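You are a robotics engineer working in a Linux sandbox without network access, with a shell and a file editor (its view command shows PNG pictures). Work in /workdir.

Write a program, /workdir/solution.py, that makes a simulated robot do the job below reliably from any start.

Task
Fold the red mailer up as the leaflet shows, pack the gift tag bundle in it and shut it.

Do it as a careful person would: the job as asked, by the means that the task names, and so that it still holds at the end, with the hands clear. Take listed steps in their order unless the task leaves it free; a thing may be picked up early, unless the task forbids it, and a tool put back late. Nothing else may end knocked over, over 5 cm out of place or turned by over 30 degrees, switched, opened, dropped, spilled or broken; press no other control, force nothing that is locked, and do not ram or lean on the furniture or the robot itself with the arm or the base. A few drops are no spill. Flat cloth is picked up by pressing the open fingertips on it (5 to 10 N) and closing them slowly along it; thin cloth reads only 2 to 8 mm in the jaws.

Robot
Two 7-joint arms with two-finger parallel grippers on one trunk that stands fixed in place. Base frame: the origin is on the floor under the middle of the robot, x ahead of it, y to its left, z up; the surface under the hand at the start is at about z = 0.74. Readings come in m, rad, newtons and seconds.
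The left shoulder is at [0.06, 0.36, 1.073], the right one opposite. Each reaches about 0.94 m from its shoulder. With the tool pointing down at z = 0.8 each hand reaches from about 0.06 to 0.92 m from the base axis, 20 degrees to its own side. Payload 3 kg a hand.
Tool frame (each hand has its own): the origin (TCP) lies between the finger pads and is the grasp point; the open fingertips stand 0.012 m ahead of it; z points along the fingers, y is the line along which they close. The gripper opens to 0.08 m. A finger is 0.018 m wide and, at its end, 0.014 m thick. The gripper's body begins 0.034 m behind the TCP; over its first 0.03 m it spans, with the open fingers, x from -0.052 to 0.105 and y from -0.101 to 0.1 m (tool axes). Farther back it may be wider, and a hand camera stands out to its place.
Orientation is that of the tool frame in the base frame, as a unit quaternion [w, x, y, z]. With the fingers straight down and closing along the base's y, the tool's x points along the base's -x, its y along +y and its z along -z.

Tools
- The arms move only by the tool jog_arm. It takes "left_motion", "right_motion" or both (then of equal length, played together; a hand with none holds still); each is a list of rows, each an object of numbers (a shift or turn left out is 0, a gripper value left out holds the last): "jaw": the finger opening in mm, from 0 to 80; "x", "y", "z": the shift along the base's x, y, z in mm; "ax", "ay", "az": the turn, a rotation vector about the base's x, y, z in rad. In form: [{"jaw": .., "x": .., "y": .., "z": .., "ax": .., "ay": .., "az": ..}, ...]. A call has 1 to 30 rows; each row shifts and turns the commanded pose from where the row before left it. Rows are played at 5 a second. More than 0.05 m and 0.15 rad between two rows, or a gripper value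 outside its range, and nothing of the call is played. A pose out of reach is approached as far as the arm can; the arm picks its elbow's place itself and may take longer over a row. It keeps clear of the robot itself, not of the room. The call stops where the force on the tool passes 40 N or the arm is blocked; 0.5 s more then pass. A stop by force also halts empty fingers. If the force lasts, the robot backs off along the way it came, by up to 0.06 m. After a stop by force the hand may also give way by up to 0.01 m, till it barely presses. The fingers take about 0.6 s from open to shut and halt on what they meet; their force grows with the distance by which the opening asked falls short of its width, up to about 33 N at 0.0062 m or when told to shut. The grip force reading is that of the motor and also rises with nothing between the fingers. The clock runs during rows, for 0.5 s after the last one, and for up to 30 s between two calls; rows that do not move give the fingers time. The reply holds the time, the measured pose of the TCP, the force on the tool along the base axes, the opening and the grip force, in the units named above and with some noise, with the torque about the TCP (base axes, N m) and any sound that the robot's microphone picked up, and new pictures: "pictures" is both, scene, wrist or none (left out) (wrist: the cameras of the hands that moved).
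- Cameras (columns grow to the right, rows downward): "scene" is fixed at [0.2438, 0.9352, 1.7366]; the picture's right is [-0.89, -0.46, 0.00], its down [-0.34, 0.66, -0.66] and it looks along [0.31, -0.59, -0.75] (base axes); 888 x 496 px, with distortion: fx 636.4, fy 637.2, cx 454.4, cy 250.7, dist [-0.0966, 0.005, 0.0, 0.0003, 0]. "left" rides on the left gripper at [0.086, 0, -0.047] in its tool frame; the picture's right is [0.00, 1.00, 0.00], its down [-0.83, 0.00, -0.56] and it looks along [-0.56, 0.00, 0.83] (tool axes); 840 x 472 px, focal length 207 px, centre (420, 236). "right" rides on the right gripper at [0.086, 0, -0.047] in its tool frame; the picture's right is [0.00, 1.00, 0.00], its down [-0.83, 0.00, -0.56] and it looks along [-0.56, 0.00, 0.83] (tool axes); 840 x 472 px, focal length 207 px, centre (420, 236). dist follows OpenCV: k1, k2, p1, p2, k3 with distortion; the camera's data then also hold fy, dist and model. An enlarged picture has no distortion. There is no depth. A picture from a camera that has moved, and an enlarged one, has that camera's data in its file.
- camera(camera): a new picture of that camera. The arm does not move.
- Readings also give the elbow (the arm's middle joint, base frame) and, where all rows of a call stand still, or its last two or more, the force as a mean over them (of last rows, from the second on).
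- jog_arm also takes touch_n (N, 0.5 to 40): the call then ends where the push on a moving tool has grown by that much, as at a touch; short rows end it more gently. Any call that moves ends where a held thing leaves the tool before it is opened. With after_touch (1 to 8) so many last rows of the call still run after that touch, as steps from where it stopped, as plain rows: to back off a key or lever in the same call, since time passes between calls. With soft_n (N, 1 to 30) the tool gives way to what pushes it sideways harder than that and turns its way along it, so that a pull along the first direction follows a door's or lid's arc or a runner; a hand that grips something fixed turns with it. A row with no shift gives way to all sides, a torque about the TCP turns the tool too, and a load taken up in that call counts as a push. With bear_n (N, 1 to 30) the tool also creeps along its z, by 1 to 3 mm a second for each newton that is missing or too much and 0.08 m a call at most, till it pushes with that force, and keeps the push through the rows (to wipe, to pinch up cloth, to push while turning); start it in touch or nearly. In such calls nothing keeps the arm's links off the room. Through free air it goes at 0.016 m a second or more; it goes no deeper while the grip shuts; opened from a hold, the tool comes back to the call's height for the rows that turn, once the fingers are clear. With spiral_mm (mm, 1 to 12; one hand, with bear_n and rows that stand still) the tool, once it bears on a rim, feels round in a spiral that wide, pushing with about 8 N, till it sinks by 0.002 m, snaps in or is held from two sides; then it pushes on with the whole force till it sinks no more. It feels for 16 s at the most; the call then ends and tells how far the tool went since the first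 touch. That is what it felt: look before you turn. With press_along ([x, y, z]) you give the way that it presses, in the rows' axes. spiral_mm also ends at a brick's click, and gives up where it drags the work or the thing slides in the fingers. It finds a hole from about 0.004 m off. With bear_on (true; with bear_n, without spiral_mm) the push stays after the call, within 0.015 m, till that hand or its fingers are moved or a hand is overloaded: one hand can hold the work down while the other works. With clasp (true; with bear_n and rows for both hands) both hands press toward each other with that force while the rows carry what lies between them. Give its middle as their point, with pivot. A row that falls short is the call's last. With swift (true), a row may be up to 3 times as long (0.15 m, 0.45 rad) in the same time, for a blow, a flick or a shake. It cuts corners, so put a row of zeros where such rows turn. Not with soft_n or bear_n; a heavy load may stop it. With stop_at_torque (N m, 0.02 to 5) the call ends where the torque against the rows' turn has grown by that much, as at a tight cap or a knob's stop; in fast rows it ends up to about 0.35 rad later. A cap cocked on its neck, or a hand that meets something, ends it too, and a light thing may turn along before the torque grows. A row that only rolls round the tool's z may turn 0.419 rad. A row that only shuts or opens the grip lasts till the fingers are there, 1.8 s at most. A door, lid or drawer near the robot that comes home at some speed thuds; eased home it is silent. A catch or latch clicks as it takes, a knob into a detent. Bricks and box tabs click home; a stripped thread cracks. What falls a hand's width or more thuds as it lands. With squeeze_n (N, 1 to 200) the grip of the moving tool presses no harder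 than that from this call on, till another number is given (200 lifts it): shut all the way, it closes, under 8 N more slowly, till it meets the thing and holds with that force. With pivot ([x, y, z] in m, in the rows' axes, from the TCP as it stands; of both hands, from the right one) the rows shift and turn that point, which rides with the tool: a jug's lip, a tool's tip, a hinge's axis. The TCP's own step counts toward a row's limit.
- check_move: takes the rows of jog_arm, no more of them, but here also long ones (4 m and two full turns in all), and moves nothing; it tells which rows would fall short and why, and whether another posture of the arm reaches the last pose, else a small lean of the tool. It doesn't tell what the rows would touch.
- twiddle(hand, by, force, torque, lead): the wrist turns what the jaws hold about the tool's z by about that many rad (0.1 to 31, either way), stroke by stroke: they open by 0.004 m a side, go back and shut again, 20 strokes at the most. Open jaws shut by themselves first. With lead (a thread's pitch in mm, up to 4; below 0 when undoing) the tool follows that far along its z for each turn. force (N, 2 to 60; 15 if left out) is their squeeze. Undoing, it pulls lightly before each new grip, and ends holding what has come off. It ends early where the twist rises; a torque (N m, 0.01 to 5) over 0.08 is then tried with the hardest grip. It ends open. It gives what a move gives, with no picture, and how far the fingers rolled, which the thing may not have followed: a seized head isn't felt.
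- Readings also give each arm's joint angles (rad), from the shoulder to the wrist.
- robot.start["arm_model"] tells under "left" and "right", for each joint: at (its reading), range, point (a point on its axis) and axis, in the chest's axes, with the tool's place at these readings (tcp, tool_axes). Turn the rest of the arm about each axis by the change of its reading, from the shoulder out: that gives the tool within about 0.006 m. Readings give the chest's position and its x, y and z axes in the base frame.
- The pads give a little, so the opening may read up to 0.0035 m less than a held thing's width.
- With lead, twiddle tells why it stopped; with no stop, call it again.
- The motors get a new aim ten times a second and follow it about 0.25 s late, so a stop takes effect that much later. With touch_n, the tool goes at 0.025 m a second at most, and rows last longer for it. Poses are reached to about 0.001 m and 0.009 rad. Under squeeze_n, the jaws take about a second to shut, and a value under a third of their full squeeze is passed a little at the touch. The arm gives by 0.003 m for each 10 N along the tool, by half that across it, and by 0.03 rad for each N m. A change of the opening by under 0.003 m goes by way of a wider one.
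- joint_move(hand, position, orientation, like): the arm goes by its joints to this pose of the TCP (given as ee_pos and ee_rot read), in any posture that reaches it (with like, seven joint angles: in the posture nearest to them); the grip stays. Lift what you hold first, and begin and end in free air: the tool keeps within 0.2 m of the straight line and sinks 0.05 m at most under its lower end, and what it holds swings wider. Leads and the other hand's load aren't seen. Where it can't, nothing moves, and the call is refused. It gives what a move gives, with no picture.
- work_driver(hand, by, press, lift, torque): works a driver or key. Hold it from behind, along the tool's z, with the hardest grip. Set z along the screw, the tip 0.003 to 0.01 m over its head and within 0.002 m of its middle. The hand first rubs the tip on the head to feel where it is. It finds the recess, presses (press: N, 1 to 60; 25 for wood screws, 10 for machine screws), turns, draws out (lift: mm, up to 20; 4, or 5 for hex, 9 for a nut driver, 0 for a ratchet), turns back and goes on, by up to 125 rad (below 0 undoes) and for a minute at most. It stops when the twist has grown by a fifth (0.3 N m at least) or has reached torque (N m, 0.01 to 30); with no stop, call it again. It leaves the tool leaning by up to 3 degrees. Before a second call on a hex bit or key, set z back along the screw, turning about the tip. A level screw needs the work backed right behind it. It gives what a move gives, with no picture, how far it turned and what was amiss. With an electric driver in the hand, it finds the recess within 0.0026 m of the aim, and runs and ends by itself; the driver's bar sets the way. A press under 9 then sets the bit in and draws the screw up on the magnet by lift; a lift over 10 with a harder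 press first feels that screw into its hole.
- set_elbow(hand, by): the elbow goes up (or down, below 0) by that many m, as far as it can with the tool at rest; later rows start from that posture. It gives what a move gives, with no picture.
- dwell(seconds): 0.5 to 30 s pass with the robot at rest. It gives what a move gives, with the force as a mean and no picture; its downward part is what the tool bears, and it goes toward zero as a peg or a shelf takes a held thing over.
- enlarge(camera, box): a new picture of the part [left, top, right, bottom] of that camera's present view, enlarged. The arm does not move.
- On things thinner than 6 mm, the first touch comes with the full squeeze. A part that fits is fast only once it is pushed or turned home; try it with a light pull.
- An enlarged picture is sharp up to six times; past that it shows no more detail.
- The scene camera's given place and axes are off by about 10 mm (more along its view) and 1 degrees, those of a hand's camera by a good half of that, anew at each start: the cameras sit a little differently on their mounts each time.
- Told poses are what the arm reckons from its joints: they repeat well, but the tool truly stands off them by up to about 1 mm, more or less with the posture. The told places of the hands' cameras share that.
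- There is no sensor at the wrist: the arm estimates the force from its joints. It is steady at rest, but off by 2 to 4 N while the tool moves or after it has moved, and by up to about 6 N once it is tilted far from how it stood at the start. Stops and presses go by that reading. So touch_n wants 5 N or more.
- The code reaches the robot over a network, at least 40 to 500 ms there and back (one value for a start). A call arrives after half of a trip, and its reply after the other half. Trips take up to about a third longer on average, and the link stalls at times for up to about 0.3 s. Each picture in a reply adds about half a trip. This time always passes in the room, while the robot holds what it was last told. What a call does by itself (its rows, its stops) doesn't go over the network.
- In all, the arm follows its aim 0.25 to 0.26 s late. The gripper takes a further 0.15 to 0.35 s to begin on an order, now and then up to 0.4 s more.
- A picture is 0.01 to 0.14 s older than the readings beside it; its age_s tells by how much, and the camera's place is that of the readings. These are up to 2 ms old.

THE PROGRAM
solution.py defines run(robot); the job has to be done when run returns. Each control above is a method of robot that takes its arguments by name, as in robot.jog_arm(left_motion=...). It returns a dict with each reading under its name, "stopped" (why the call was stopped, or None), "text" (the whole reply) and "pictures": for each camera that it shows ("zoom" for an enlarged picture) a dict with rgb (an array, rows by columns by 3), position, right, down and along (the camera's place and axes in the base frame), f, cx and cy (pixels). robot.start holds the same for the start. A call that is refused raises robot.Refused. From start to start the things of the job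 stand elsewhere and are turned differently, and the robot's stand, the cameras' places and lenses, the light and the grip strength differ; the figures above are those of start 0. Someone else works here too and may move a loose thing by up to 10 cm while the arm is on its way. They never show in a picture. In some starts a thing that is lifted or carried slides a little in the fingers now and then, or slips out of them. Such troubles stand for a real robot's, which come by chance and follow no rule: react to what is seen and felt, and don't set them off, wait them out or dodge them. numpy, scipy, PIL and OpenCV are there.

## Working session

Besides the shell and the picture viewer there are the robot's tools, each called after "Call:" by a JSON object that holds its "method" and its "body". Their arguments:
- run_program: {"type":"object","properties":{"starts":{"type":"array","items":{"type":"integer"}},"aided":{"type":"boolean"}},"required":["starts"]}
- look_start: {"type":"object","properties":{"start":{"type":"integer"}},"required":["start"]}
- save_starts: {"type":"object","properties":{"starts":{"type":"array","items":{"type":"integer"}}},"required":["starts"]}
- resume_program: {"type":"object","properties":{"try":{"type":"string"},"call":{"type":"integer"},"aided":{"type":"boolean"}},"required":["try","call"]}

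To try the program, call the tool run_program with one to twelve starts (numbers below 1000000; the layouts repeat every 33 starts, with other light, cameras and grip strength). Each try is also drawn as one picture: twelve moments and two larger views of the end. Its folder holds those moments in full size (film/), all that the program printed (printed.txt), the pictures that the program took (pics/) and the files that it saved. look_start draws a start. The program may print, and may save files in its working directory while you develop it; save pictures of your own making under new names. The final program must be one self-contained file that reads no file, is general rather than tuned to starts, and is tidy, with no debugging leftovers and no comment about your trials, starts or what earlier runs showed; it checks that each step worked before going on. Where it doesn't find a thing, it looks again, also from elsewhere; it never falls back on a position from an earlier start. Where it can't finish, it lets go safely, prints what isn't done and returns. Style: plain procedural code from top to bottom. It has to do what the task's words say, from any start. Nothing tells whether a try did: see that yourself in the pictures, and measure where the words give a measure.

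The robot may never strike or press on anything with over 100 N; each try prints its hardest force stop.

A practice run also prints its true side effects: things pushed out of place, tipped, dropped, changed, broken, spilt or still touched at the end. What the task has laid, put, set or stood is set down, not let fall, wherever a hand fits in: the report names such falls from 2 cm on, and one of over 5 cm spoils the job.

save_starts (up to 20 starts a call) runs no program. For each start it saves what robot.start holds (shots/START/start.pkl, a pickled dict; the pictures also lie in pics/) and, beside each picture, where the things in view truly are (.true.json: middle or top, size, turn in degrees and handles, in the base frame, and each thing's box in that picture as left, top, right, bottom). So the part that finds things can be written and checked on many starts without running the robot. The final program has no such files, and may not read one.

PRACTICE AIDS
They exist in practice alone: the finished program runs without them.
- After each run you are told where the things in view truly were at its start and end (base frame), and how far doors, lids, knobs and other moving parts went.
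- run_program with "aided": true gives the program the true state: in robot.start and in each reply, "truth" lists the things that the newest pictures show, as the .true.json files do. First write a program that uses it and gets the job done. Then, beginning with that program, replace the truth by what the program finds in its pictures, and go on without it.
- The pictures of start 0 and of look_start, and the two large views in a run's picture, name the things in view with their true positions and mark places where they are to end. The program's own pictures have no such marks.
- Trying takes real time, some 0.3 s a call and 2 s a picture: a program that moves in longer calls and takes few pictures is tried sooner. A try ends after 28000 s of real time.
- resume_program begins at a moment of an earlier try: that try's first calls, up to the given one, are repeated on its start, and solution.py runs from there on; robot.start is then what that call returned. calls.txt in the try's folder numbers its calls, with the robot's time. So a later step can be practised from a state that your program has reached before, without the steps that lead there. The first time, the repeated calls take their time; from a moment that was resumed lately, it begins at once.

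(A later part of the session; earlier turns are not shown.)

View /tmp/m.png

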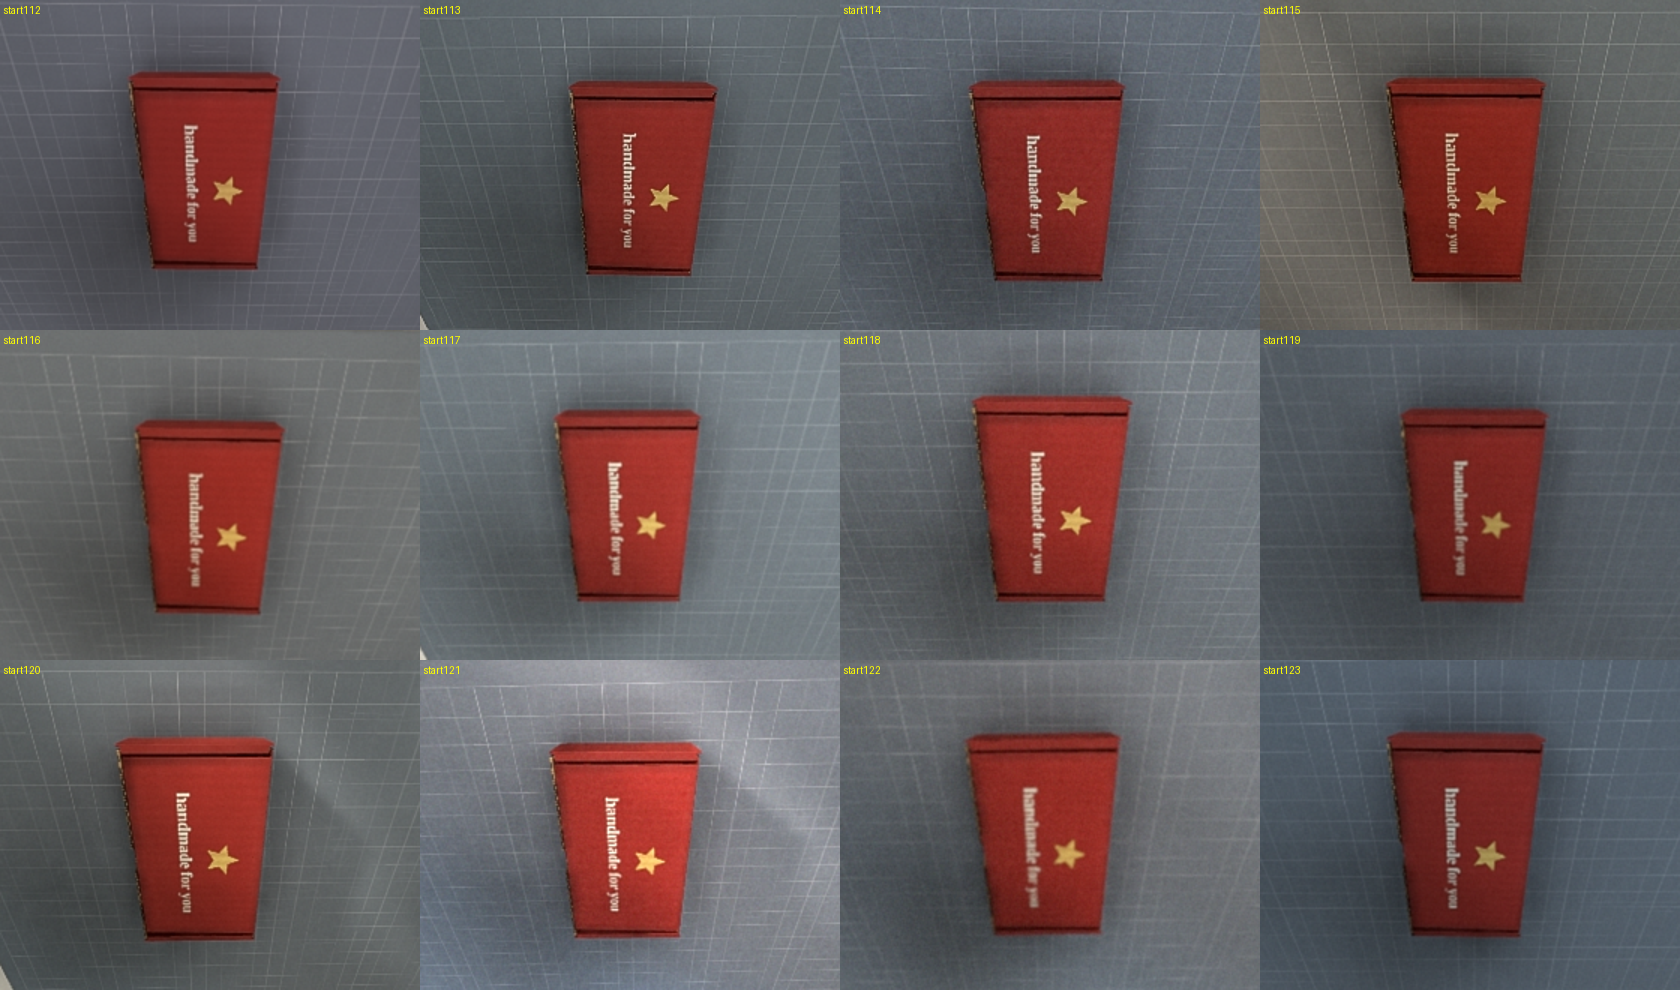

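Call:
{"method": "run_program", "body": {"starts": [124,125,126,127,128,129,130,131,134,140,142,143]}}

```text
start 124: the program ran to its end; ended at 933 s after 373 calls; force stops 2, the hardest at 40 N; side effects: none; picture: runs/075_start124/film.png
truly, at the start (base frame, m): red mailer middle [0.552, 0.117, 0.741], turned 114.0 degrees; gift tag bundle middle [0.713, -0.109, 0.751], turned 83.0 degrees; red mailer inside top [0.549, 0.115, 0.742], turned 114.0 degrees; red mailer right front ear middle [0.579, 0.246, 0.741], turned to -0.0 degrees (shut 90.0, open 0.0); red mailer right inner wall middle [0.484, 0.267, 0.741], turned to 0.0 degrees (shut 90.0, open 0.0); red mailer right wall top middle [0.495, 0.243, 0.741], turned to 0.0 degrees (shut 90.0, open 0.0); red mailer right outer wall middle [0.507, 0.218, 0.741], turned to -0.0 degrees (shut 90.0, open 0.0); red mailer right back ear middle [0.438, 0.182, 0.741], turned to 0.0 degrees (shut 90.0, open 0.0); red mailer front wall middle [0.624, 0.149, 0.741], turned to 0.0 degrees (shut 90.0, open 0.0); red mailer left inner wall middle [0.621, -0.034, 0.741], turned to 0.0 degrees (shut 90.0, open 0.0); red mailer left back ear middle [0.526, -0.012, 0.741], turned to 0.0 degrees (shut 90.0, open 0.0); red mailer left lid wing middle [0.448, -0.036, 0.741], turned to 0.0 degrees (shut 90.0, open 0.0); red mailer left wall top middle [0.61, -0.009, 0.741], turned to 0.0 degrees (shut 90.0, open 0.0); red mailer left outer wall middle [0.598, 0.016, 0.741], turned to -0.0 degrees (shut 90.0, open 0.0); red mailer back wall middle [0.481, 0.084, 0.741], turned to -0.0 degrees (shut 90.0, open 0.0); red mailer right lid wing middle [0.369, 0.139, 0.741], turned to 0.0 degrees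 (shut 90.0, open 0.0)
truly, at the end (base frame, m): red mailer middle [0.511, 0.01, 0.741], turned -1.0 degrees; gift tag bundle middle [0.511, 0.011, 0.753], turned 89.0 degrees; red mailer inside top [0.511, 0.014, 0.742], turned -1.0 degrees; reindeer hind leg middle [0.552, -0.439, 0.754], turned -90.0 degrees; reindeer foreleg middle [0.552, -0.497, 0.754], turned -90.0 degrees; ribbed rest middle [0.552, -0.525, 0.746], turned 0.0 degrees; reindeer hind leg middle [0.552, -0.553, 0.754], turned -90.0 degrees; reindeer foreleg middle [0.552, -0.611, 0.754], turned -90.0 degrees; red mailer front wall middle [0.511, -0.043, 0.766], turned to 89.4 degrees (shut 90.0, open 0.0); red mailer right front ear middle [0.595, -0.021, 0.765], turned to 89.5 degrees (shut 90.0, open 0.0); red mailer tuck flap middle [0.511, -0.041, 0.765], turned to 88.2 degrees (shut 90.0, open 0.0); red mailer right wall top middle [0.595, 0.009, 0.791], turned to 88.3 degrees (shut 90.0, open 0.0); red mailer right lid wing middle [0.585, 0.008, 0.771], turned to 101.0 degrees (shut 90.0, open 0.0); red mailer right outer wall middle [0.597, 0.009, 0.766], turned to 89.5 degrees (shut 90.0, open 0.0); red mailer right inner wall middle [0.592, 0.009, 0.767], turned to 90.9 degrees (shut 90.0, open 0.0); red mailer lid middle [0.511, 0.011, 0.789], turned to 91.2 degrees (shut 90.0, open 0.0)
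truly, parts that move: red mailer right front ear turns from 90 (shut) to 0 (open) degrees: -0 at the start, -67.1 to 161.1 on the way, 89.5 at the end; red mailer right inner wall turns from 90 (shut) to 0 (open) degrees: 0 at the start, -0.1 to 105.3 on the way, 90.9 at the end; red mailer right wall top turns from 90 (shut) to 0 (open) degrees: 0 at the start, -0.1 to 103.1 on the way, 88.3 at the end; red mailer right outer wall turns from 90 (shut) to 0 (open) degrees: -0 at the start, -0 to 90.5 on the way, 89.5 at the end; red mailer right back ear turns from 90 (shut) to 0 (open) degrees: 0 at the start, -12.7 to 152.1 on the way, 89.5 at the end; red mailer front wall turns from 90 (shut) to 0 (open) degrees: 0 at the start, -0.3 to 160 on the way, 89.4 at the end; red mailer left inner wall turns from 90 (shut) to 0 (open) degrees: 0 at the start, 0 to 100.6 on the way, 90.2 at the end; red mailer left back ear turns from 90 (shut) to 0 (open) degrees: 0 at the start, -30.7 to 151.8 on the way, 89.5 at the end
The mailer is folded, packed and shut.

start 125: the program ran to its end; ended at 604 s after 267 calls; force stops 12, the hardest at 46 N; side effects: none; picture: runs/075_start125/film.png
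truly, at the start (base frame, m): red mailer middle [0.586, 0.178, 0.741], turned 9.0 degrees; gift tag bundle middle [0.67, -0.147, 0.751], turned -121.0 degrees; red mailer inside top [0.585, 0.182, 0.742], turned 9.0 degrees; red mailer left back ear middle [0.469, 0.238, 0.741], turned to 0.0 degrees (shut 90.0, open 0.0); red mailer left lid wing middle [0.468, 0.32, 0.741], turned to 0.0 degrees (shut 90.0, open 0.0); red mailer back wall middle [0.574, 0.256, 0.741], turned to -0.0 degrees (shut 90.0, open 0.0); red mailer left outer wall middle [0.476, 0.161, 0.741], turned to -0.0 degrees (shut 90.0, open 0.0); red mailer left wall top middle [0.449, 0.157, 0.741], turned to 0.0 degrees (shut 90.0, open 0.0); red mailer lid middle [0.563, 0.332, 0.741], turned to -0.0 degrees (shut 90.0, open 0.0); red mailer left inner wall middle [0.423, 0.153, 0.741], turned to 0.0 degrees (shut 90.0, open 0.0); red mailer left front ear middle [0.492, 0.086, 0.741], turned to -0.0 degrees (shut 90.0, open 0.0); red mailer tuck flap middle [0.552, 0.406, 0.741], turned to -0.0 degrees (shut 90.0, open 0.0); red mailer front wall middle [0.598, 0.101, 0.741], turned to 0.0 degrees (shut 90.0, open 0.0); red mailer right back ear middle [0.68, 0.27, 0.741], turned to 0.0 degrees (shut 90.0, open 0.0); red mailer right lid wing middle [0.657, 0.348, 0.741], turned to 0.0 degrees (shut 90.0, open 0.0); red mailer right outer wall middle [0.696, 0.194, 0.741], turned to -0.0 degrees (shut 90.0, open 0.0)
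truly, at the end (base frame, m): red mailer middle [0.601, 0.014, 0.741], turned -89.0 degrees; gift tag bundle middle [0.408, -0.246, 0.751], turned 179.0 degrees; red mailer inside top [0.605, 0.015, 0.742], turned -89.0 degrees; reindeer hind leg middle [0.552, -0.489, 0.754], turned -90.0 degrees; red mailer right lid wing middle [0.711, -0.08, 0.829], turned to 0.2 degrees (shut 90.0, open 0.0); red mailer right inner wall middle [0.604, -0.151, 0.742], turned to -0.0 degrees (shut 90.0, open 0.0); red mailer right wall top middle [0.603, -0.124, 0.741], turned to 0.0 degrees (shut 90.0, open 0.0); red mailer right back ear middle [0.646, -0.075, 0.772], turned to 73.2 degrees (shut 90.0, open 0.0); red mailer right outer wall middle [0.603, -0.096, 0.741], turned to 0.5 degrees (shut 90.0, open 0.0); red mailer right front ear middle [0.571, -0.073, 0.765], turned to 81.5 degrees (shut 90.0, open 0.0); ribbed rest middle [0.552, -0.575, 0.746], turned 0.0 degrees; red mailer tuck flap middle [0.755, 0.017, 0.885], turned to 0.2 degrees (shut 90.0, open 0.0); brush tree middle [0.647, 0.825, 0.78], turned -90.0 degrees; red mailer lid middle [0.709, 0.016, 0.827], turned to -13.8 degrees (shut 90.0, open 0.0); brush tree middle [0.562, 0.835, 0.78], turned -90.0 degrees; red mailer back wall middle [0.665, 0.015, 0.764], turned to 64.8 degrees (shut 90.0, open 0.0)
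truly, parts that move: red mailer left back ear turns from 90 (shut) to 0 (open) degrees: 0 at the start, -1.3 to 142.9 on the way, 72.4 at the end; red mailer left lid wing turns from 90 (shut) to 0 (open) degrees: 0 at the start, 0 to 0.2 on the way, 0.1 at the end; red mailer back wall turns from 90 (shut) to 0 (open) degrees: -0 at the start, -0 to 137.9 on the way, 64.8 at the end; red mailer left outer wall turns from 90 (shut) to 0 (open) degrees: -0 at the start, -0 to 91.8 on the way, 51.9 at the end; red mailer left wall top turns from 90 (shut) to 0 (open) degrees: 0 at the start, -0.1 to 25.4 on the way, 21.6 at the end; red mailer lid turns from 90 (shut) to 0 (open) degrees: -0 at the start, -37.4 to 7.3 on the way, -13.8 at the end; red mailer left inner wall turns from 90 (shut) to 0 (open) degrees: 0 at the start, 0 to 102.9 on the way, 56.8 at the end; red mailer left front ear turns from 90 (shut) to 0 (open) degrees: -0 at the start, -61 to 160.1 on the way, 86.8 at the end
Not done: folding, packing, shutting (a side wall is not locked).

start 126: the program ran to its end; ended at 702 s after 321 calls; force stops 0; side effects: none; picture: runs/075_start126/film.png
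truly, at the start (base frame, m): red mailer middle [0.623, -0.002, 0.741], turned -93.0 degrees; gift tag bundle middle [0.718, -0.264, 0.751], turned -164.0 degrees; red mailer inside top [0.627, -0.002, 0.742], turned -93.0 degrees; red mailer left front ear middle [0.552, 0.108, 0.741], turned to -0.0 degrees (shut 90.0, open 0.0); red mailer left outer wall middle [0.629, 0.109, 0.741], turned to -0.0 degrees (shut 90.0, open 0.0); red mailer left wall top middle [0.63, 0.136, 0.741], turned to 0.0 degrees (shut 90.0, open 0.0); red mailer left inner wall middle [0.632, 0.163, 0.741], turned to 0.0 degrees (shut 90.0, open 0.0); red mailer front wall middle [0.545, 0.002, 0.741], turned to 0.0 degrees (shut 90.0, open 0.0); red mailer left back ear middle [0.706, 0.101, 0.741], turned to 0.0 degrees (shut 90.0, open 0.0); red mailer back wall middle [0.702, -0.006, 0.741], turned to -0.0 degrees (shut 90.0, open 0.0); red mailer right inner wall middle [0.615, -0.167, 0.741], turned to 0.0 degrees (shut 90.0, open 0.0); red mailer right front ear middle [0.541, -0.104, 0.741], turned to -0.0 degrees (shut 90.0, open 0.0); red mailer right wall top middle [0.617, -0.14, 0.741], turned to 0.0 degrees (shut 90.0, open 0.0); red mailer left lid wing middle [0.786, 0.086, 0.741], turned to 0.0 degrees (shut 90.0, open 0.0); red mailer right outer wall middle [0.618, -0.113, 0.741], turned to -0.0 degrees (shut 90.0, open 0.0); red mailer lid middle [0.779, -0.01, 0.741], turned to -0.0 degrees (shut 90.0, open 0.0)
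truly, at the end (base frame, m): red mailer middle [0.612, 0.014, 0.741], turned 0.0 degrees; gift tag bundle middle [0.613, 0.017, 0.753], turned -91.0 degrees; red mailer inside top [0.612, 0.018, 0.742], turned 0.0 degrees; brush tree middle [0.662, 0.685, 0.78], turned -90.0 degrees; lamp post middle [0.567, 0.705, 0.778], turned -90.0 degrees; brush tree middle [0.747, 0.675, 0.78], turned -90.0 degrees; little snowman middle [0.547, 0.795, 0.77], turned -90.0 degrees; red mailer front wall middle [0.612, -0.04, 0.766], turned to 89.7 degrees (shut 90.0, open 0.0); red mailer tuck flap middle [0.612, -0.038, 0.765], turned to 87.9 degrees (shut 90.0, open 0.0); reindeer hind leg middle [0.652, -0.64, 0.754], turned -90.0 degrees; red mailer right front ear middle [0.696, -0.017, 0.765], turned to 89.5 degrees (shut 90.0, open 0.0); red mailer left front ear middle [0.529, -0.016, 0.765], turned to 89.5 degrees (shut 90.0, open 0.0); red mailer lid middle [0.612, 0.014, 0.789], turned to 91.5 degrees (shut 90.0, open 0.0); red mailer right wall top middle [0.696, 0.013, 0.791], turned to 87.2 degrees (shut 90.0, open 0.0); red mailer right lid wing middle [0.687, 0.013, 0.771], turned to 99.8 degrees (shut 90.0, open 0.0); red mailer left wall top middle [0.529, 0.014, 0.791], turned to 87.2 degrees (shut 90.0, open 0.0)
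truly, parts that move: red mailer left front ear turns from 90 (shut) to 0 (open) degrees: -0 at the start, -61 to 158.5 on the way, 89.5 at the end; red mailer left outer wall turns from 90 (shut) to 0 (open) degrees: -0 at the start, -0 to 90.5 on the way, 89.5 at the end; red mailer left wall top turns from 90 (shut) to 0 (open) degrees: 0 at the start, 0 to 88.9 on the way, 87.2 at the end; red mailer left inner wall turns from 90 (shut) to 0 (open) degrees: 0 at the start, 0 to 113.6 on the way, 92 at the end; red mailer front wall turns from 90 (shut) to 0 (open) degrees: 0 at the start, 0 to 158.2 on the way, 89.7 at the end; red mailer left back ear turns from 90 (shut) to 0 (open) degrees: 0 at the start, -20.5 to 148.9 on the way, 89.5 at the end; red mailer back wall turns from 90 (shut) to 0 (open) degrees: -0 at the start, -0.1 to 149.7 on the way, 90.7 at the end; red mailer right inner wall turns from 90 (shut) to 0 (open) degrees: 0 at the start, 0 to 103 on the way, 92 at the end
The mailer is folded, packed and shut.

start 127: the program ran to its end; ended at 700 s after 303 calls; force stops 0; side effects: none; picture: runs/075_start127/film.png
truly, at the start (base frame, m): red mailer middle [0.62, 0.175, 0.741], turned -87.0 degrees; gift tag bundle middle [0.712, -0.157, 0.751], turned -124.0 degrees; red mailer inside top [0.624, 0.175, 0.742], turned -87.0 degrees; red mailer right inner wall middle [0.628, 0.01, 0.741], turned to 0.0 degrees (shut 90.0, open 0.0); red mailer right wall top middle [0.627, 0.037, 0.741], turned to 0.0 degrees (shut 90.0, open 0.0); red mailer right outer wall middle [0.626, 0.064, 0.741], turned to -0.0 degrees (shut 90.0, open 0.0); red mailer right front ear middle [0.549, 0.065, 0.741], turned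 to -0.0 degrees (shut 90.0, open 0.0); red mailer left front ear middle [0.539, 0.278, 0.741], turned to -0.0 degrees (shut 90.0, open 0.0); red mailer right back ear middle [0.702, 0.072, 0.741], turned to 0.0 degrees (shut 90.0, open 0.0); red mailer left inner wall middle [0.613, 0.34, 0.741], turned to 0.0 degrees (shut 90.0, open 0.0); red mailer left wall top middle [0.614, 0.313, 0.741], turned to 0.0 degrees (shut 90.0, open 0.0); red mailer left outer wall middle [0.615, 0.286, 0.741], turned to -0.0 degrees (shut 90.0, open 0.0); red mailer front wall middle [0.542, 0.171, 0.741], turned to 0.0 degrees (shut 90.0, open 0.0); red mailer right lid wing middle [0.783, 0.087, 0.741], turned to 0.0 degrees (shut 90.0, open 0.0); red mailer left back ear middle [0.692, 0.285, 0.741], turned to 0.0 degrees (shut 90.0, open 0.0); red mailer back wall middle [0.699, 0.179, 0.741], turned to -0.0 degrees (shut 90.0, open 0.0)
truly, at the end (base frame, m): red mailer middle [0.606, 0.011, 0.741], turned -1.0 degrees; gift tag bundle middle [0.608, 0.014, 0.753], turned -90.0 degrees; red mailer inside top [0.606, 0.015, 0.742], turned -1.0 degrees; reindeer hind leg middle [0.652, -0.539, 0.754], turned -90.0 degrees; brush tree middle [0.662, 0.785, 0.78], turned -90.0 degrees; reindeer foreleg middle [0.652, -0.597, 0.754], turned -90.0 degrees; red mailer front wall middle [0.605, -0.043, 0.766], turned to 89.3 degrees (shut 90.0, open 0.0); lamp post middle [0.567, 0.805, 0.778], turned -90.0 degrees; red mailer tuck flap middle [0.605, -0.041, 0.765], turned to 88.4 degrees (shut 90.0, open 0.0); brush tree middle [0.747, 0.775, 0.78], turned -90.0 degrees; ribbed rest middle [0.652, -0.625, 0.746], turned 0.0 degrees; red mailer right front ear middle [0.689,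 -0.021, 0.765], turned to 89.5 degrees (shut 90.0, open 0.0); red mailer lid middle [0.606, 0.011, 0.789], turned to 91.1 degrees (shut 90.0, open 0.0); red mailer right wall top middle [0.69, 0.009, 0.791], turned to 87.7 degrees (shut 90.0, open 0.0); red mailer left front ear middle [0.522, -0.019, 0.765], turned to 89.5 degrees (shut 90.0, open 0.0); red mailer right lid wing middle [0.68, 0.008, 0.771], turned to 99.3 degrees (shut 90.0, open 0.0)
truly, parts that move: red mailer right inner wall turns from 90 (shut) to 0 (open) degrees: 0 at the start, 0 to 108.3 on the way, 91.4 at the end; red mailer right wall top turns from 90 (shut) to 0 (open) degrees: 0 at the start, 0 to 102.3 on the way, 87.7 at the end; red mailer right outer wall turns from 90 (shut) to 0 (open) degrees: -0 at the start, -0 to 90.5 on the way, 89.4 at the end; red mailer right front ear turns from 90 (shut) to 0 (open) degrees: -0 at the start, -71 to 158.6 on the way, 89.5 at the end; red mailer left front ear turns from 90 (shut) to 0 (open) degrees: -0 at the start, -71.5 to 160.9 on the way, 89.5 at the end; red mailer right back ear turns from 90 (shut) to 0 (open) degrees: 0 at the start, -11.5 to 151.9 on the way, 89.5 at the end; red mailer left inner wall turns from 90 (shut) to 0 (open) degrees: 0 at the start, 0 to 106.9 on the way, 89.1 at the end; red mailer left wall top turns from 90 (shut) to 0 (open) degrees: 0 at the start, 0 to 100.2 on the way, 90.1 at the end
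The mailer is folded, packed and shut.

start 128: the program ran to its end; ended at 726 s after 319 calls; force stops 0; side effects: none; picture: runs/075_start128/film.png
truly, at the start (base frame, m): red mailer middle [0.61, 0.027, 0.741], turned -78.0 degrees; gift tag bundle middle [0.72, -0.236, 0.751], turned -47.0 degrees; red mailer inside top [0.614, 0.027, 0.742], turned -78.0 degrees; red mailer right front ear middle [0.557, -0.093, 0.741], turned to -0.0 degrees (shut 90.0, open 0.0); red mailer left inner wall middle [0.577, 0.188, 0.741], turned to 0.0 degrees (shut 90.0, open 0.0); red mailer right inner wall middle [0.644, -0.135, 0.741], turned to 0.0 degrees (shut 90.0, open 0.0); red mailer left wall top middle [0.583, 0.162, 0.741], turned to 0.0 degrees (shut 90.0, open 0.0); red mailer left front ear middle [0.514, 0.116, 0.741], turned to -0.0 degrees (shut 90.0, open 0.0); red mailer right wall top middle [0.638, -0.109, 0.741], turned to 0.0 degrees (shut 90.0, open 0.0); red mailer left outer wall middle [0.588, 0.135, 0.741], turned to -0.0 degrees (shut 90.0, open 0.0); red mailer right outer wall middle [0.633, -0.082, 0.741], turned to -0.0 degrees (shut 90.0, open 0.0); red mailer left back ear middle [0.664, 0.146, 0.741], turned to 0.0 degrees (shut 90.0, open 0.0); red mailer front wall middle [0.534, 0.011, 0.741], turned to 0.0 degrees (shut 90.0, open 0.0); red mailer right back ear middle [0.707, -0.062, 0.741], turned to 0.0 degrees (shut 90.0, open 0.0); red mailer back wall middle [0.687, 0.042, 0.741], turned to -0.0 degrees (shut 90.0, open 0.0); red mailer left lid wing middle [0.746, 0.152, 0.741], turned to 0.0 degrees (shut 90.0, open 0.0)
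truly, at the end (base frame, m): red mailer middle [0.613, 0.015, 0.741], turned 0.0 degrees; gift tag bundle middle [0.612, 0.017, 0.753], turned 89.0 degrees; red mailer inside top [0.613, 0.019, 0.742], turned 0.0 degrees; reindeer hind leg middle [0.652, -0.54, 0.754], turned -90.0 degrees; brush tree middle [0.662, 0.785, 0.78], turned -90.0 degrees; reindeer foreleg middle [0.652, -0.597, 0.754], turned -90.0 degrees; lamp post middle [0.567, 0.805, 0.778], turned -90.0 degrees; red mailer front wall middle [0.613, -0.039, 0.766], turned to 89.4 degrees (shut 90.0, open 0.0); brush tree middle [0.747, 0.775, 0.78], turned -90.0 degrees; red mailer tuck flap middle [0.613, -0.037, 0.765], turned to 88.2 degrees (shut 90.0, open 0.0); ribbed rest middle [0.652, -0.625, 0.746], turned 0.0 degrees; red mailer right front ear middle [0.697, -0.016, 0.765], turned to 89.5 degrees (shut 90.0, open 0.0); red mailer left front ear middle [0.53, -0.016, 0.765], turned to 89.5 degrees (shut 90.0, open 0.0); reindeer hind leg middle [0.652, -0.654, 0.754], turned -90.0 degrees; red mailer lid middle [0.613, 0.015, 0.789], turned to 91.2 degrees (shut 90.0, open 0.0); red mailer right wall top middle [0.697, 0.014, 0.791], turned to 90.3 degrees (shut 90.0, open 0.0)
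truly, parts that move: red mailer right front ear turns from 90 (shut) to 0 (open) degrees: -0 at the start, -58.2 to 159.3 on the way, 89.5 at the end; red mailer left inner wall turns from 90 (shut) to 0 (open) degrees: 0 at the start, 0 to 101.9 on the way, 90 at the end; red mailer right inner wall turns from 90 (shut) to 0 (open) degrees: 0 at the start, 0 to 108.6 on the way, 88.9 at the end; red mailer left wall top turns from 90 (shut) to 0 (open) degrees: 0 at the start, 0 to 97.3 on the way, 89.2 at the end; red mailer left front ear turns from 90 (shut) to 0 (open) degrees: -0 at the start, -58.2 to 159.5 on the way, 89.5 at the end; red mailer right wall top turns from 90 (shut) to 0 (open) degrees: 0 at the start, 0 to 101.3 on the way, 90.3 at the end; red mailer left outer wall turns from 90 (shut) to 0 (open) degrees: -0 at the start, -0 to 90.4 on the way, 89.5 at the end; red mailer right outer wall turns from 90 (shut) to 0 (open) degrees: -0 at the start, -0 to 90.5 on the way, 89.5 at the end
The mailer is folded, packed and shut.

start 129: the program ran to its end; ended at 606 s after 267 calls; force stops 3, the hardest at 48 N; side effects: none; picture: runs/075_start129/film.png
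truly, at the start (base frame, m): red mailer middle [0.633, 0.128, 0.741], turned -161.0 degrees; gift tag bundle middle [0.681, -0.209, 0.751], turned -147.0 degrees; red mailer inside top [0.634, 0.125, 0.742], turned -161.0 degrees; red mailer front wall middle [0.607, 0.202, 0.741], turned to 0.0 degrees (shut 90.0, open 0.0); red mailer left front ear middle [0.708, 0.237, 0.741], turned to -0.0 degrees (shut 90.0, open 0.0); red mailer right lid wing middle [0.595, -0.052, 0.741], turned to 0.0 degrees (shut 90.0, open 0.0); red mailer left outer wall middle [0.738, 0.165, 0.741], turned to -0.0 degrees (shut 90.0, open 0.0); red mailer left wall top middle [0.763, 0.175, 0.741], turned to 0.0 degrees (shut 90.0, open 0.0); red mailer right front ear middle [0.507, 0.165, 0.741], turned to -0.0 degrees (shut 90.0, open 0.0); red mailer left inner wall middle [0.789, 0.184, 0.741], turned to 0.0 degrees (shut 90.0, open 0.0); red mailer right back ear middle [0.558, 0.02, 0.741], turned to 0.0 degrees (shut 90.0, open 0.0); red mailer tuck flap middle [0.709, -0.089, 0.741], turned to -0.0 degrees (shut 90.0, open 0.0); red mailer right outer wall middle [0.528, 0.091, 0.741], turned to -0.0 degrees (shut 90.0, open 0.0); red mailer left back ear middle [0.759, 0.092, 0.741], turned to 0.0 degrees (shut 90.0, open 0.0); red mailer back wall middle [0.659, 0.054, 0.741], turned to -0.0 degrees (shut 90.0, open 0.0); red mailer lid middle [0.685, -0.018, 0.741], turned to -0.0 degrees (shut 90.0, open 0.0)
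truly, at the end (base frame, m): red mailer middle [0.637, 0.014, 0.741], turned -91.0 degrees; gift tag bundle middle [0.455, -0.245, 0.751], turned -180.0 degrees; red mailer inside top [0.641, 0.014, 0.742], turned -91.0 degrees; red mailer right inner wall middle [0.636, -0.152, 0.742], turned to -0.0 degrees (shut 90.0, open 0.0); red mailer right lid wing middle [0.743, -0.083, 0.83], turned to 0.3 degrees (shut 90.0, open 0.0); reindeer hind leg middle [0.602, -0.54, 0.754], turned -90.0 degrees; red mailer right wall top middle [0.636, -0.125, 0.741], turned to -0.0 degrees (shut 90.0, open 0.0); red mailer right back ear middle [0.68, -0.077, 0.772], turned to 73.2 degrees (shut 90.0, open 0.0); red mailer right outer wall middle [0.636, -0.097, 0.741], turned to 0.4 degrees (shut 90.0, open 0.0); red mailer right front ear middle [0.606, -0.073, 0.765], turned to 81.9 degrees (shut 90.0, open 0.0); brush tree middle [0.612, 0.785, 0.78], turned -90.0 degrees; brush tree middle [0.697, 0.775, 0.78], turned -90.0 degrees; lamp post middle [0.517, 0.805, 0.778], turned -90.0 degrees; red mailer tuck flap middle [0.786, 0.012, 0.889], turned to -0.3 degrees (shut 90.0, open 0.0); ribbed rest middle [0.602, -0.625, 0.746], turned 0.0 degrees; red mailer lid middle [0.743, 0.013, 0.829], turned to -11.0 degrees (shut 90.0, open 0.0)
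truly, parts that move: red mailer front wall turns from 90 (shut) to 0 (open) degrees: 0 at the start, -3 to 161 on the way, 89.7 at the end; red mailer left front ear turns from 90 (shut) to 0 (open) degrees: -0 at the start, -70.5 to 160.6 on the way, 87 at the end; red mailer right lid wing turns from 90 (shut) to 0 (open) degrees: 0 at the start, -0.1 to 0.4 on the way, 0.3 at the end; red mailer left outer wall turns from 90 (shut) to 0 (open) degrees: -0 at the start, -0.2 to 91.5 on the way, 51.7 at the end; red mailer left wall top turns from 90 (shut) to 0 (open) degrees: 0 at the start, 0 to 26.6 on the way, 21.4 at the end; red mailer right front ear turns from 90 (shut) to 0 (open) degrees: -0 at the start, -70.4 to 161.8 on the way, 81.9 at the end; red mailer left inner wall turns from 90 (shut) to 0 (open) degrees: 0 at the start, 0 to 106.2 on the way, 59.8 at the end; red mailer right back ear turns from 90 (shut) to 0 (open) degrees: 0 at the start, -0.2 to 145 on the way, 73.2 at the end
Not done: folding, packing, shutting (a side wall is not locked).

start 130: the program ran to its end; ended at 724 s after 307 calls; force stops 0; side effects: none; picture: runs/075_start130/film.png
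truly, at the start (base frame, m): red mailer middle [0.538, 0.059, 0.741], turned -108.0 degrees; gift tag bundle middle [0.729, -0.124, 0.751], turned 63.0 degrees; red mailer inside top [0.542, 0.058, 0.742], turned -108.0 degrees; red mailer left inner wall middle [0.589, 0.216, 0.741], turned to 0.0 degrees (shut 90.0, open 0.0); red mailer left wall top middle [0.581, 0.191, 0.741], turned to 0.0 degrees (shut 90.0, open 0.0); red mailer left outer wall middle [0.572, 0.165, 0.741], turned to -0.0 degrees (shut 90.0, open 0.0); red mailer left front ear middle [0.498, 0.184, 0.741], turned to -0.0 degrees (shut 90.0, open 0.0); red mailer left back ear middle [0.644, 0.137, 0.741], turned to 0.0 degrees (shut 90.0, open 0.0); red mailer right inner wall middle [0.488, -0.098, 0.741], turned to 0.0 degrees (shut 90.0, open 0.0); red mailer right back ear middle [0.579, -0.066, 0.741], turned to 0.0 degrees (shut 90.0, open 0.0); red mailer front wall middle [0.464, 0.083, 0.741], turned to 0.0 degrees (shut 90.0, open 0.0); red mailer right wall top middle [0.496, -0.073, 0.741], turned to 0.0 degrees (shut 90.0, open 0.0); red mailer right lid wing middle [0.659, -0.081, 0.741], turned to 0.0 degrees (shut 90.0, open 0.0); red mailer right outer wall middle [0.504, -0.047, 0.741], turned to -0.0 degrees (shut 90.0, open 0.0); red mailer left lid wing middle [0.718, 0.102, 0.741], turned to 0.0 degrees (shut 90.0, open 0.0); red mailer back wall middle [0.613, 0.035, 0.741], turned to -0.0 degrees (shut 90.0, open 0.0)
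truly, at the end (base frame, m): red mailer middle [0.562, 0.011, 0.741], turned 0.0 degrees; gift tag bundle middle [0.563, 0.01, 0.753], turned 91.0 degrees; red mailer inside top [0.562, 0.015, 0.742], turned 0.0 degrees; reindeer hind leg middle [0.602, -0.54, 0.754], turned -90.0 degrees; brush tree middle [0.612, 0.785, 0.78], turned -90.0 degrees; brush tree middle [0.697, 0.775, 0.78], turned -90.0 degrees; red mailer front wall middle [0.562, -0.043, 0.766], turned to 89.8 degrees (shut 90.0, open 0.0); red mailer tuck flap middle [0.562, -0.041, 0.765], turned to 87.8 degrees (shut 90.0, open 0.0); lamp post middle [0.517, 0.805, 0.778], turned -90.0 degrees; ribbed rest middle [0.602, -0.625, 0.746], turned 0.0 degrees; red mailer right front ear middle [0.645, -0.02, 0.765], turned to 89.5 degrees (shut 90.0, open 0.0); red mailer right wall top middle [0.646, 0.01, 0.791], turned to 88.1 degrees (shut 90.0, open 0.0); reindeer hind leg middle [0.602, -0.654, 0.754], turned -90.0 degrees; red mailer lid middle [0.562, 0.011, 0.789], turned to 91.6 degrees (shut 90.0, open 0.0); red mailer right lid wing middle [0.636, 0.01, 0.771], turned to 99.4 degrees (shut 90.0, open 0.0); red mailer right inner wall middle [0.643, 0.01, 0.767], turned to 91.1 degrees (shut 90.0, open 0.0)
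truly, parts that move: red mailer left inner wall turns from 90 (shut) to 0 (open) degrees: 0 at the start, 0 to 109.9 on the way, 91.4 at the end; red mailer left wall top turns from 90 (shut) to 0 (open) degrees: 0 at the start, 0 to 93.1 on the way, 87.7 at the end; red mailer left outer wall turns from 90 (shut) to 0 (open) degrees: -0 at the start, -0 to 90.5 on the way, 89.5 at the end; red mailer left front ear turns from 90 (shut) to 0 (open) degrees: -0 at the start, -59.1 to 161.3 on the way, 89.5 at the end; red mailer left back ear turns from 90 (shut) to 0 (open) degrees: 0 at the start, -28.2 to 150.8 on the way, 89.5 at the end; red mailer right inner wall turns from 90 (shut) to 0 (open) degrees: 0 at the start, 0 to 102.1 on the way, 91.1 at the end; red mailer right back ear turns from 90 (shut) to 0 (open) degrees: 0 at the start, -11 to 151.3 on the way, 89.5 at the end; red mailer front wall turns from 90 (shut) to 0 (open) degrees: 0 at the start, 0 to 157.7 on the way, 89.8 at the end
The mailer is folded, packed and shut.

start 131: the program ran to its end; ended at 864 s after 363 calls; force stops 0; side effects: none; picture: runs/075_start131/film.png
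truly, at the start (base frame, m): red mailer middle [0.707, 0.117, 0.741], turned 25.0 degrees; gift tag bundle middle [0.839, -0.082, 0.751], turned 45.0 degrees; red mailer inside top [0.706, 0.121, 0.742], turned 25.0 degrees; red mailer tuck flap middle [0.61, 0.326, 0.741], turned to -0.0 degrees (shut 90.0, open 0.0); red mailer lid middle [0.642, 0.258, 0.741], turned to -0.0 degrees (shut 90.0, open 0.0); red mailer left lid wing middle [0.554, 0.22, 0.741], turned to 0.0 degrees (shut 90.0, open 0.0); red mailer left front ear middle [0.643, 0.002, 0.741], turned to -0.0 degrees (shut 90.0, open 0.0); red mailer right lid wing middle [0.728, 0.301, 0.741], turned to 0.0 degrees (shut 90.0, open 0.0); red mailer left inner wall middle [0.558, 0.047, 0.741], turned to -0.0 degrees (shut 90.0, open 0.0); red mailer back wall middle [0.674, 0.188, 0.741], turned to -0.0 degrees (shut 90.0, open 0.0); red mailer left back ear middle [0.578, 0.142, 0.741], turned to 0.0 degrees (shut 90.0, open 0.0); red mailer left wall top middle [0.582, 0.059, 0.741], turned to -0.0 degrees (shut 90.0, open 0.0); red mailer left outer wall middle [0.607, 0.07, 0.741], turned to -0.0 degrees (shut 90.0, open 0.0); red mailer right back ear middle [0.771, 0.232, 0.741], turned to 0.0 degrees (shut 90.0, open 0.0); red mailer front wall middle [0.74, 0.046, 0.741], turned to 0.0 degrees (shut 90.0, open 0.0); red mailer right outer wall middle [0.808, 0.164, 0.741], turned to -0.0 degrees (shut 90.0, open 0.0)
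truly, at the end (base frame, m): red mailer middle [0.711, 0.013, 0.741], turned -1.0 degrees; gift tag bundle middle [0.71, 0.014, 0.753], turned 91.0 degrees; red mailer inside top [0.711, 0.017, 0.742], turned -1.0 degrees; reindeer hind leg middle [0.752, -0.49, 0.754], turned -90.0 degrees; reindeer foreleg middle [0.752, -0.547, 0.754], turned -90.0 degrees; ribbed rest middle [0.752, -0.575, 0.746], turned 0.0 degrees; red mailer front wall middle [0.71, -0.041, 0.766], turned to 89.6 degrees (shut 90.0, open 0.0); red mailer tuck flap middle [0.711, -0.039, 0.765], turned to 88.0 degrees (shut 90.0, open 0.0); reindeer hind leg middle [0.752, -0.604, 0.754], turned -90.0 degrees; red mailer left front ear middle [0.627, -0.016, 0.765], turned to 89.5 degrees (shut 90.0, open 0.0); red mailer left wall top middle [0.627, 0.014, 0.791], turned to 92.2 degrees (shut 90.0, open 0.0); lamp post middle [0.667, 0.855, 0.778], turned -90.0 degrees; red mailer lid middle [0.711, 0.013, 0.789], turned to 91.4 degrees (shut 90.0, open 0.0); red mailer left lid wing middle [0.637, 0.013, 0.771], turned to 100.9 degrees (shut 90.0, open 0.0); red mailer left inner wall middle [0.63, 0.014, 0.766], turned to 87.0 degrees (shut 90.0, open 0.0); red mailer left outer wall middle [0.625, 0.014, 0.766], turned to 89.5 degrees (shut 90.0, open 0.0)
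truly, parts that move: red mailer tuck flap turns from 90 (shut) to 0 (open) degrees: -0 at the start, -0.6 to 115.2 on the way, 88 at the end; red mailer lid turns from 90 (shut) to 0 (open) degrees: -0 at the start, -32.7 to 91.4 on the way, 91.4 at the end; red mailer left lid wing turns from 90 (shut) to 0 (open) degrees: 0 at the start, 0 to 172 on the way, 100.9 at the end; red mailer left front ear turns from 90 (shut) to 0 (open) degrees: -0 at the start, -58.5 to 160.2 on the way, 89.5 at the end; red mailer right lid wing turns from 90 (shut) to 0 (open) degrees: 0 at the start, -1.5 to 172 on the way, 100.3 at the end; red mailer left inner wall turns from 90 (shut) to 0 (open) degrees: -0 at the start, -1.1 to 107 on the way, 87 at the end; red mailer back wall turns from 90 (shut) to 0 (open) degrees: -0 at the start, -0.2 to 151 on the way, 90.8 at the end; red mailer left back ear turns from 90 (shut) to 0 (open) degrees: 0 at the start, -24.2 to 150.1 on the way, 89.5 at the end
The mailer is folded, packed and shut.

start 134: the program ran to its end; ended at 861 s after 375 calls; force stops 2, the hardest at 40 N; side effects: none; picture: runs/075_start134/film.png
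truly, at the start (base frame, m): red mailer middle [0.529, 0.229, 0.741], turned 25.0 degrees; gift tag bundle middle [0.725, 0.016, 0.751], turned -122.0 degrees; red mailer inside top [0.528, 0.232, 0.742], turned 25.0 degrees; red mailer right lid wing middle [0.549, 0.412, 0.741], turned to 0.0 degrees (shut 90.0, open 0.0); red mailer right back ear middle [0.593, 0.343, 0.741], turned to 0.0 degrees (shut 90.0, open 0.0); red mailer lid middle [0.463, 0.37, 0.741], turned to -0.0 degrees (shut 90.0, open 0.0); red mailer back wall middle [0.496, 0.3, 0.741], turned to -0.0 degrees (shut 90.0, open 0.0); red mailer tuck flap middle [0.432, 0.437, 0.741], turned to 0.0 degrees (shut 90.0, open 0.0); red mailer right outer wall middle [0.63, 0.276, 0.741], turned to -0.0 degrees (shut 90.0, open 0.0); red mailer right wall top middle [0.654, 0.287, 0.741], turned to 0.0 degrees (shut 90.0, open 0.0); red mailer right inner wall middle [0.679, 0.299, 0.741], turned to 0.0 degrees (shut 90.0, open 0.0); red mailer left lid wing middle [0.375, 0.331, 0.741], turned to 0.0 degrees (shut 90.0, open 0.0); red mailer left back ear middle [0.4, 0.253, 0.741], turned to 0.0 degrees (shut 90.0, open 0.0); red mailer left front ear middle [0.465, 0.114, 0.741], turned to -0.0 degrees (shut 90.0, open 0.0); red mailer right front ear middle [0.658, 0.204, 0.741], turned to -0.0 degrees (shut 90.0, open 0.0); red mailer front wall middle [0.562, 0.158, 0.741], turned to 0.0 degrees (shut 90.0, open 0.0)
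truly, at the end (base frame, m): red mailer middle [0.561, 0.014, 0.741], turned 0.0 degrees; gift tag bundle middle [0.562, 0.014, 0.753], turned -93.0 degrees; red mailer inside top [0.561, 0.018, 0.742], turned 0.0 degrees; reindeer hind leg middle [0.602, -0.44, 0.754], turned -90.0 degrees; reindeer foreleg middle [0.602, -0.497, 0.754], turned -90.0 degrees; ribbed rest middle [0.602, -0.525, 0.746], turned 0.0 degrees; reindeer hind leg middle [0.602, -0.554, 0.754], turned -90.0 degrees; reindeer foreleg middle [0.602, -0.611, 0.754], turned -90.0 degrees; red mailer front wall middle [0.561, -0.04, 0.766], turned to 89.7 degrees (shut 90.0, open 0.0); red mailer tuck flap middle [0.561, -0.038, 0.765], turned to 87.9 degrees (shut 90.0, open 0.0); red mailer right front ear middle [0.645, -0.017, 0.765], turned to 89.5 degrees (shut 90.0, open 0.0); red mailer right wall top middle [0.645, 0.014, 0.791], turned to 88.7 degrees (shut 90.0, open 0.0); red mailer lid middle [0.561, 0.015, 0.789], turned to 91.5 degrees (shut 90.0, open 0.0); red mailer right lid wing middle [0.636, 0.013, 0.771], turned to 99.7 degrees (shut 90.0, open 0.0); red mailer right inner wall middle [0.642, 0.014, 0.767], turned to 90.5 degrees (shut 90.0, open 0.0); red mailer right outer wall middle [0.647, 0.014, 0.766], turned to 89.5 degrees (shut 90.0, open 0.0)
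truly, parts that move: red mailer right lid wing turns from 90 (shut) to 0 (open) degrees: 0 at the start, -0.4 to 172 on the way, 99.7 at the end; red mailer right back ear turns from 90 (shut) to 0 (open) degrees: 0 at the start, -12.2 to 151.9 on the way, 89.5 at the end; red mailer lid turns from 90 (shut) to 0 (open) degrees: -0 at the start, -35.7 to 91.5 on the way, 91.5 at the end; red mailer back wall turns from 90 (shut) to 0 (open) degrees: -0 at the start, -0.1 to 153.7 on the way, 90.7 at the end; red mailer tuck flap turns from 90 (shut) to 0 (open) degrees: 0 at the start, -0.6 to 115.5 on the way, 87.9 at the end; red mailer right outer wall turns from 90 (shut) to 0 (open) degrees: -0 at the start, -0 to 90.5 on the way, 89.5 at the end; red mailer right wall top turns from 90 (shut) to 0 (open) degrees: 0 at the start, 0 to 94.2 on the way, 88.7 at the end; red mailer right inner wall turns from 90 (shut) to 0 (open) degrees: 0 at the start, 0 to 107.3 on the way, 90.5 at the end
The mailer is folded, packed and shut.

start 140: the program ran to its end; ended at 808 s after 312 calls; force stops 0; side effects: none; picture: runs/075_start140/film.png
truly, at the start (base frame, m): red mailer middle [0.62, -0.023, 0.741], turned -125.0 degrees; gift tag bundle middle [0.721, -0.183, 0.753], turned 35.0 degrees; red mailer inside top [0.623, -0.025, 0.742], turned -125.0 degrees; red mailer right inner wall middle [0.526, -0.159, 0.741], turned to -0.0 degrees (shut 90.0, open 0.0); red mailer right wall top middle [0.541, -0.136, 0.741], turned to -0.0 degrees (shut 90.0, open 0.0); red mailer right back ear middle [0.622, -0.154, 0.741], turned to 0.0 degrees (shut 90.0, open 0.0); red mailer right outer wall middle [0.557, -0.114, 0.741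], turned to 0.0 degrees (shut 90.0, open 0.0); red mailer left front ear middle [0.617, 0.109, 0.741], turned to -0.0 degrees (shut 90.0, open 0.0); red mailer right lid wing middle [0.695, -0.191, 0.741], turned to -0.0 degrees (shut 90.0, open 0.0); red mailer left inner wall middle [0.714, 0.113, 0.741], turned to -0.0 degrees (shut 90.0, open 0.0); red mailer left wall top middle [0.698, 0.091, 0.741], turned to -0.0 degrees (shut 90.0, open 0.0); red mailer left outer wall middle [0.683, 0.069, 0.741], turned to -0.0 degrees (shut 90.0, open 0.0); red mailer right front ear middle [0.496, -0.067, 0.741], turned to -0.0 degrees (shut 90.0, open 0.0); red mailer left back ear middle [0.744, 0.021, 0.741], turned to 0.0 degrees (shut 90.0, open 0.0); red mailer front wall middle [0.555, 0.022, 0.741], turned to -0.0 degrees (shut 90.0, open 0.0); red mailer back wall middle [0.684, -0.067, 0.741], turned to -0.0 degrees (shut 90.0, open 0.0)
truly, at the end (base frame, m): red mailer middle [0.664, 0.013, 0.741], turned 0.0 degrees; gift tag bundle middle [0.663, 0.016, 0.753], turned 91.0 degrees; red mailer inside top [0.664, 0.017, 0.742], turned 0.0 degrees; reindeer hind leg middle [0.702, -0.54, 0.754], turned -90.0 degrees; lamp post middle [0.617, 0.805, 0.778], turned -90.0 degrees; brush tree middle [0.712, 0.785, 0.78], turned -90.0 degrees; reindeer foreleg middle [0.702, -0.597, 0.754], turned -90.0 degrees; red mailer front wall middle [0.664, -0.041, 0.766], turned to 89.5 degrees (shut 90.0, open 0.0); red mailer tuck flap middle [0.664, -0.039, 0.765], turned to 88.1 degrees (shut 90.0, open 0.0); red mailer left front ear middle [0.58, -0.018, 0.765], turned to 89.5 degrees (shut 90.0, open 0.0); brush tree middle [0.797, 0.775, 0.78], turned -90.0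 degrees; ribbed rest middle [0.702, -0.625, 0.746], turned 0.0 degrees; red mailer lid middle [0.664, 0.013, 0.789], turned to 91.3 degrees (shut 90.0, open 0.0); red mailer left wall top middle [0.58, 0.013, 0.791], turned to 86.4 degrees (shut 90.0, open 0.0); red mailer right front ear middle [0.748, -0.018, 0.765], turned to 89.5 degrees (shut 90.0, open 0.0); reindeer hind leg middle [0.702, -0.654, 0.754], turned -90.0 degrees
truly, parts that move: red mailer right inner wall turns from 90 (shut) to 0 (open) degrees: -0 at the start, -0 to 108.9 on the way, 90.8 at the end; red mailer right wall top turns from 90 (shut) to 0 (open) degrees: -0 at the start, -0 to 93.8 on the way, 88.4 at the end; red mailer right back ear turns from 90 (shut) to 0 (open) degrees: 0 at the start, -0.8 to 148.7 on the way, 89.5 at the end; red mailer right outer wall turns from 90 (shut) to 0 (open) degrees: 0 at the start, 0 to 90.4 on the way, 89.5 at the end; red mailer left front ear turns from 90 (shut) to 0 (open) degrees: -0 at the start, -63.2 to 158.3 on the way, 89.5 at the end; red mailer right lid wing turns from 90 (shut) to 0 (open) degrees: -0 at the start, -0.7 to 172 on the way, 100.7 at the end; red mailer left inner wall turns from 90 (shut) to 0 (open) degrees: -0 at the start, -0 to 114.8 on the way, 92.7 at the end; red mailer left wall top turns from 90 (shut) to 0 (open) degrees: -0 at the start, -0 to 88.1 on the way, 86.4 at the end
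The mailer is folded, packed and shut.

start 142: the program ran to its end; ended at 849 s after 334 calls; force stops 0; side effects: none; picture: runs/075_start142/film.png
truly, at the start (base frame, m): red mailer middle [0.667, -0.009, 0.741], turned 7.0 degrees; gift tag bundle middle [0.791, -0.174, 0.751], turned 18.0 degrees; red mailer inside top [0.666, -0.005, 0.742], turned 7.0 degrees; red mailer left lid wing middle [0.551, 0.135, 0.741], turned to 0.0 degrees (shut 90.0, open 0.0); red mailer tuck flap middle [0.637, 0.219, 0.741], turned to -0.0 degrees (shut 90.0, open 0.0); red mailer left front ear middle [0.571, -0.1, 0.741], turned to -0.0 degrees (shut 90.0, open 0.0); red mailer lid middle [0.646, 0.145, 0.741], turned to -0.0 degrees (shut 90.0, open 0.0); red mailer left back ear middle [0.551, 0.053, 0.741], turned to 0.0 degrees (shut 90.0, open 0.0); red mailer back wall middle [0.656, 0.069, 0.741], turned to -0.0 degrees (shut 90.0, open 0.0); red mailer front wall middle [0.677, -0.087, 0.741], turned to 0.0 degrees (shut 90.0, open 0.0); red mailer right lid wing middle [0.741, 0.16, 0.741], turned to 0.0 degrees (shut 90.0, open 0.0); red mailer left inner wall middle [0.503, -0.031, 0.741], turned to 0.0 degrees (shut 90.0, open 0.0); red mailer left wall top middle [0.529, -0.027, 0.741], turned to 0.0 degrees (shut 90.0, open 0.0); red mailer left outer wall middle [0.557, -0.024, 0.741], turned to -0.0 degrees (shut 90.0, open 0.0); red mailer right back ear middle [0.762, 0.081, 0.741], turned to 0.0 degrees (shut 90.0, open 0.0); red mailer right front ear middle [0.782, -0.072, 0.741], turned to -0.0 degrees (shut 90.0, open 0.0)
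truly, at the end (base frame, m): red mailer middle [0.613, 0.012, 0.741], turned 0.0 degrees; gift tag bundle middle [0.613, 0.015, 0.753], turned 90.0 degrees; red mailer inside top [0.613, 0.016, 0.742], turned 0.0 degrees; brush tree middle [0.662, 0.685, 0.78], turned -90.0 degrees; lamp post middle [0.567, 0.705, 0.778], turned -90.0 degrees; brush tree middle [0.747, 0.675, 0.78], turned -90.0 degrees; little snowman middle [0.547, 0.795, 0.77], turned -90.0 degrees; red mailer front wall middle [0.613, -0.041, 0.766], turned to 89.7 degrees (shut 90.0, open 0.0); red mailer tuck flap middle [0.613, -0.039, 0.765], turned to 87.9 degrees (shut 90.0, open 0.0); red mailer right front ear middle [0.696, -0.019, 0.765], turned to 89.5 degrees (shut 90.0, open 0.0); red mailer left front ear middle [0.529, -0.017, 0.765], turned to 89.5 degrees (shut 90.0, open 0.0); red mailer lid middle [0.613, 0.013, 0.789], turned to 91.5 degrees (shut 90.0, open 0.0); red mailer right wall top middle [0.697, 0.012, 0.791], turned to 88.4 degrees (shut 90.0, open 0.0); red mailer right lid wing middle [0.687, 0.011, 0.771], turned to 100.8 degrees (shut 90.0, open 0.0); red mailer left wall top middle [0.529, 0.013, 0.791], turned to 90.3 degrees (shut 90.0, open 0.0); red mailer right inner wall middle [0.694, 0.012, 0.767], turned to 90.8 degrees (shut 90.0, open 0.0)
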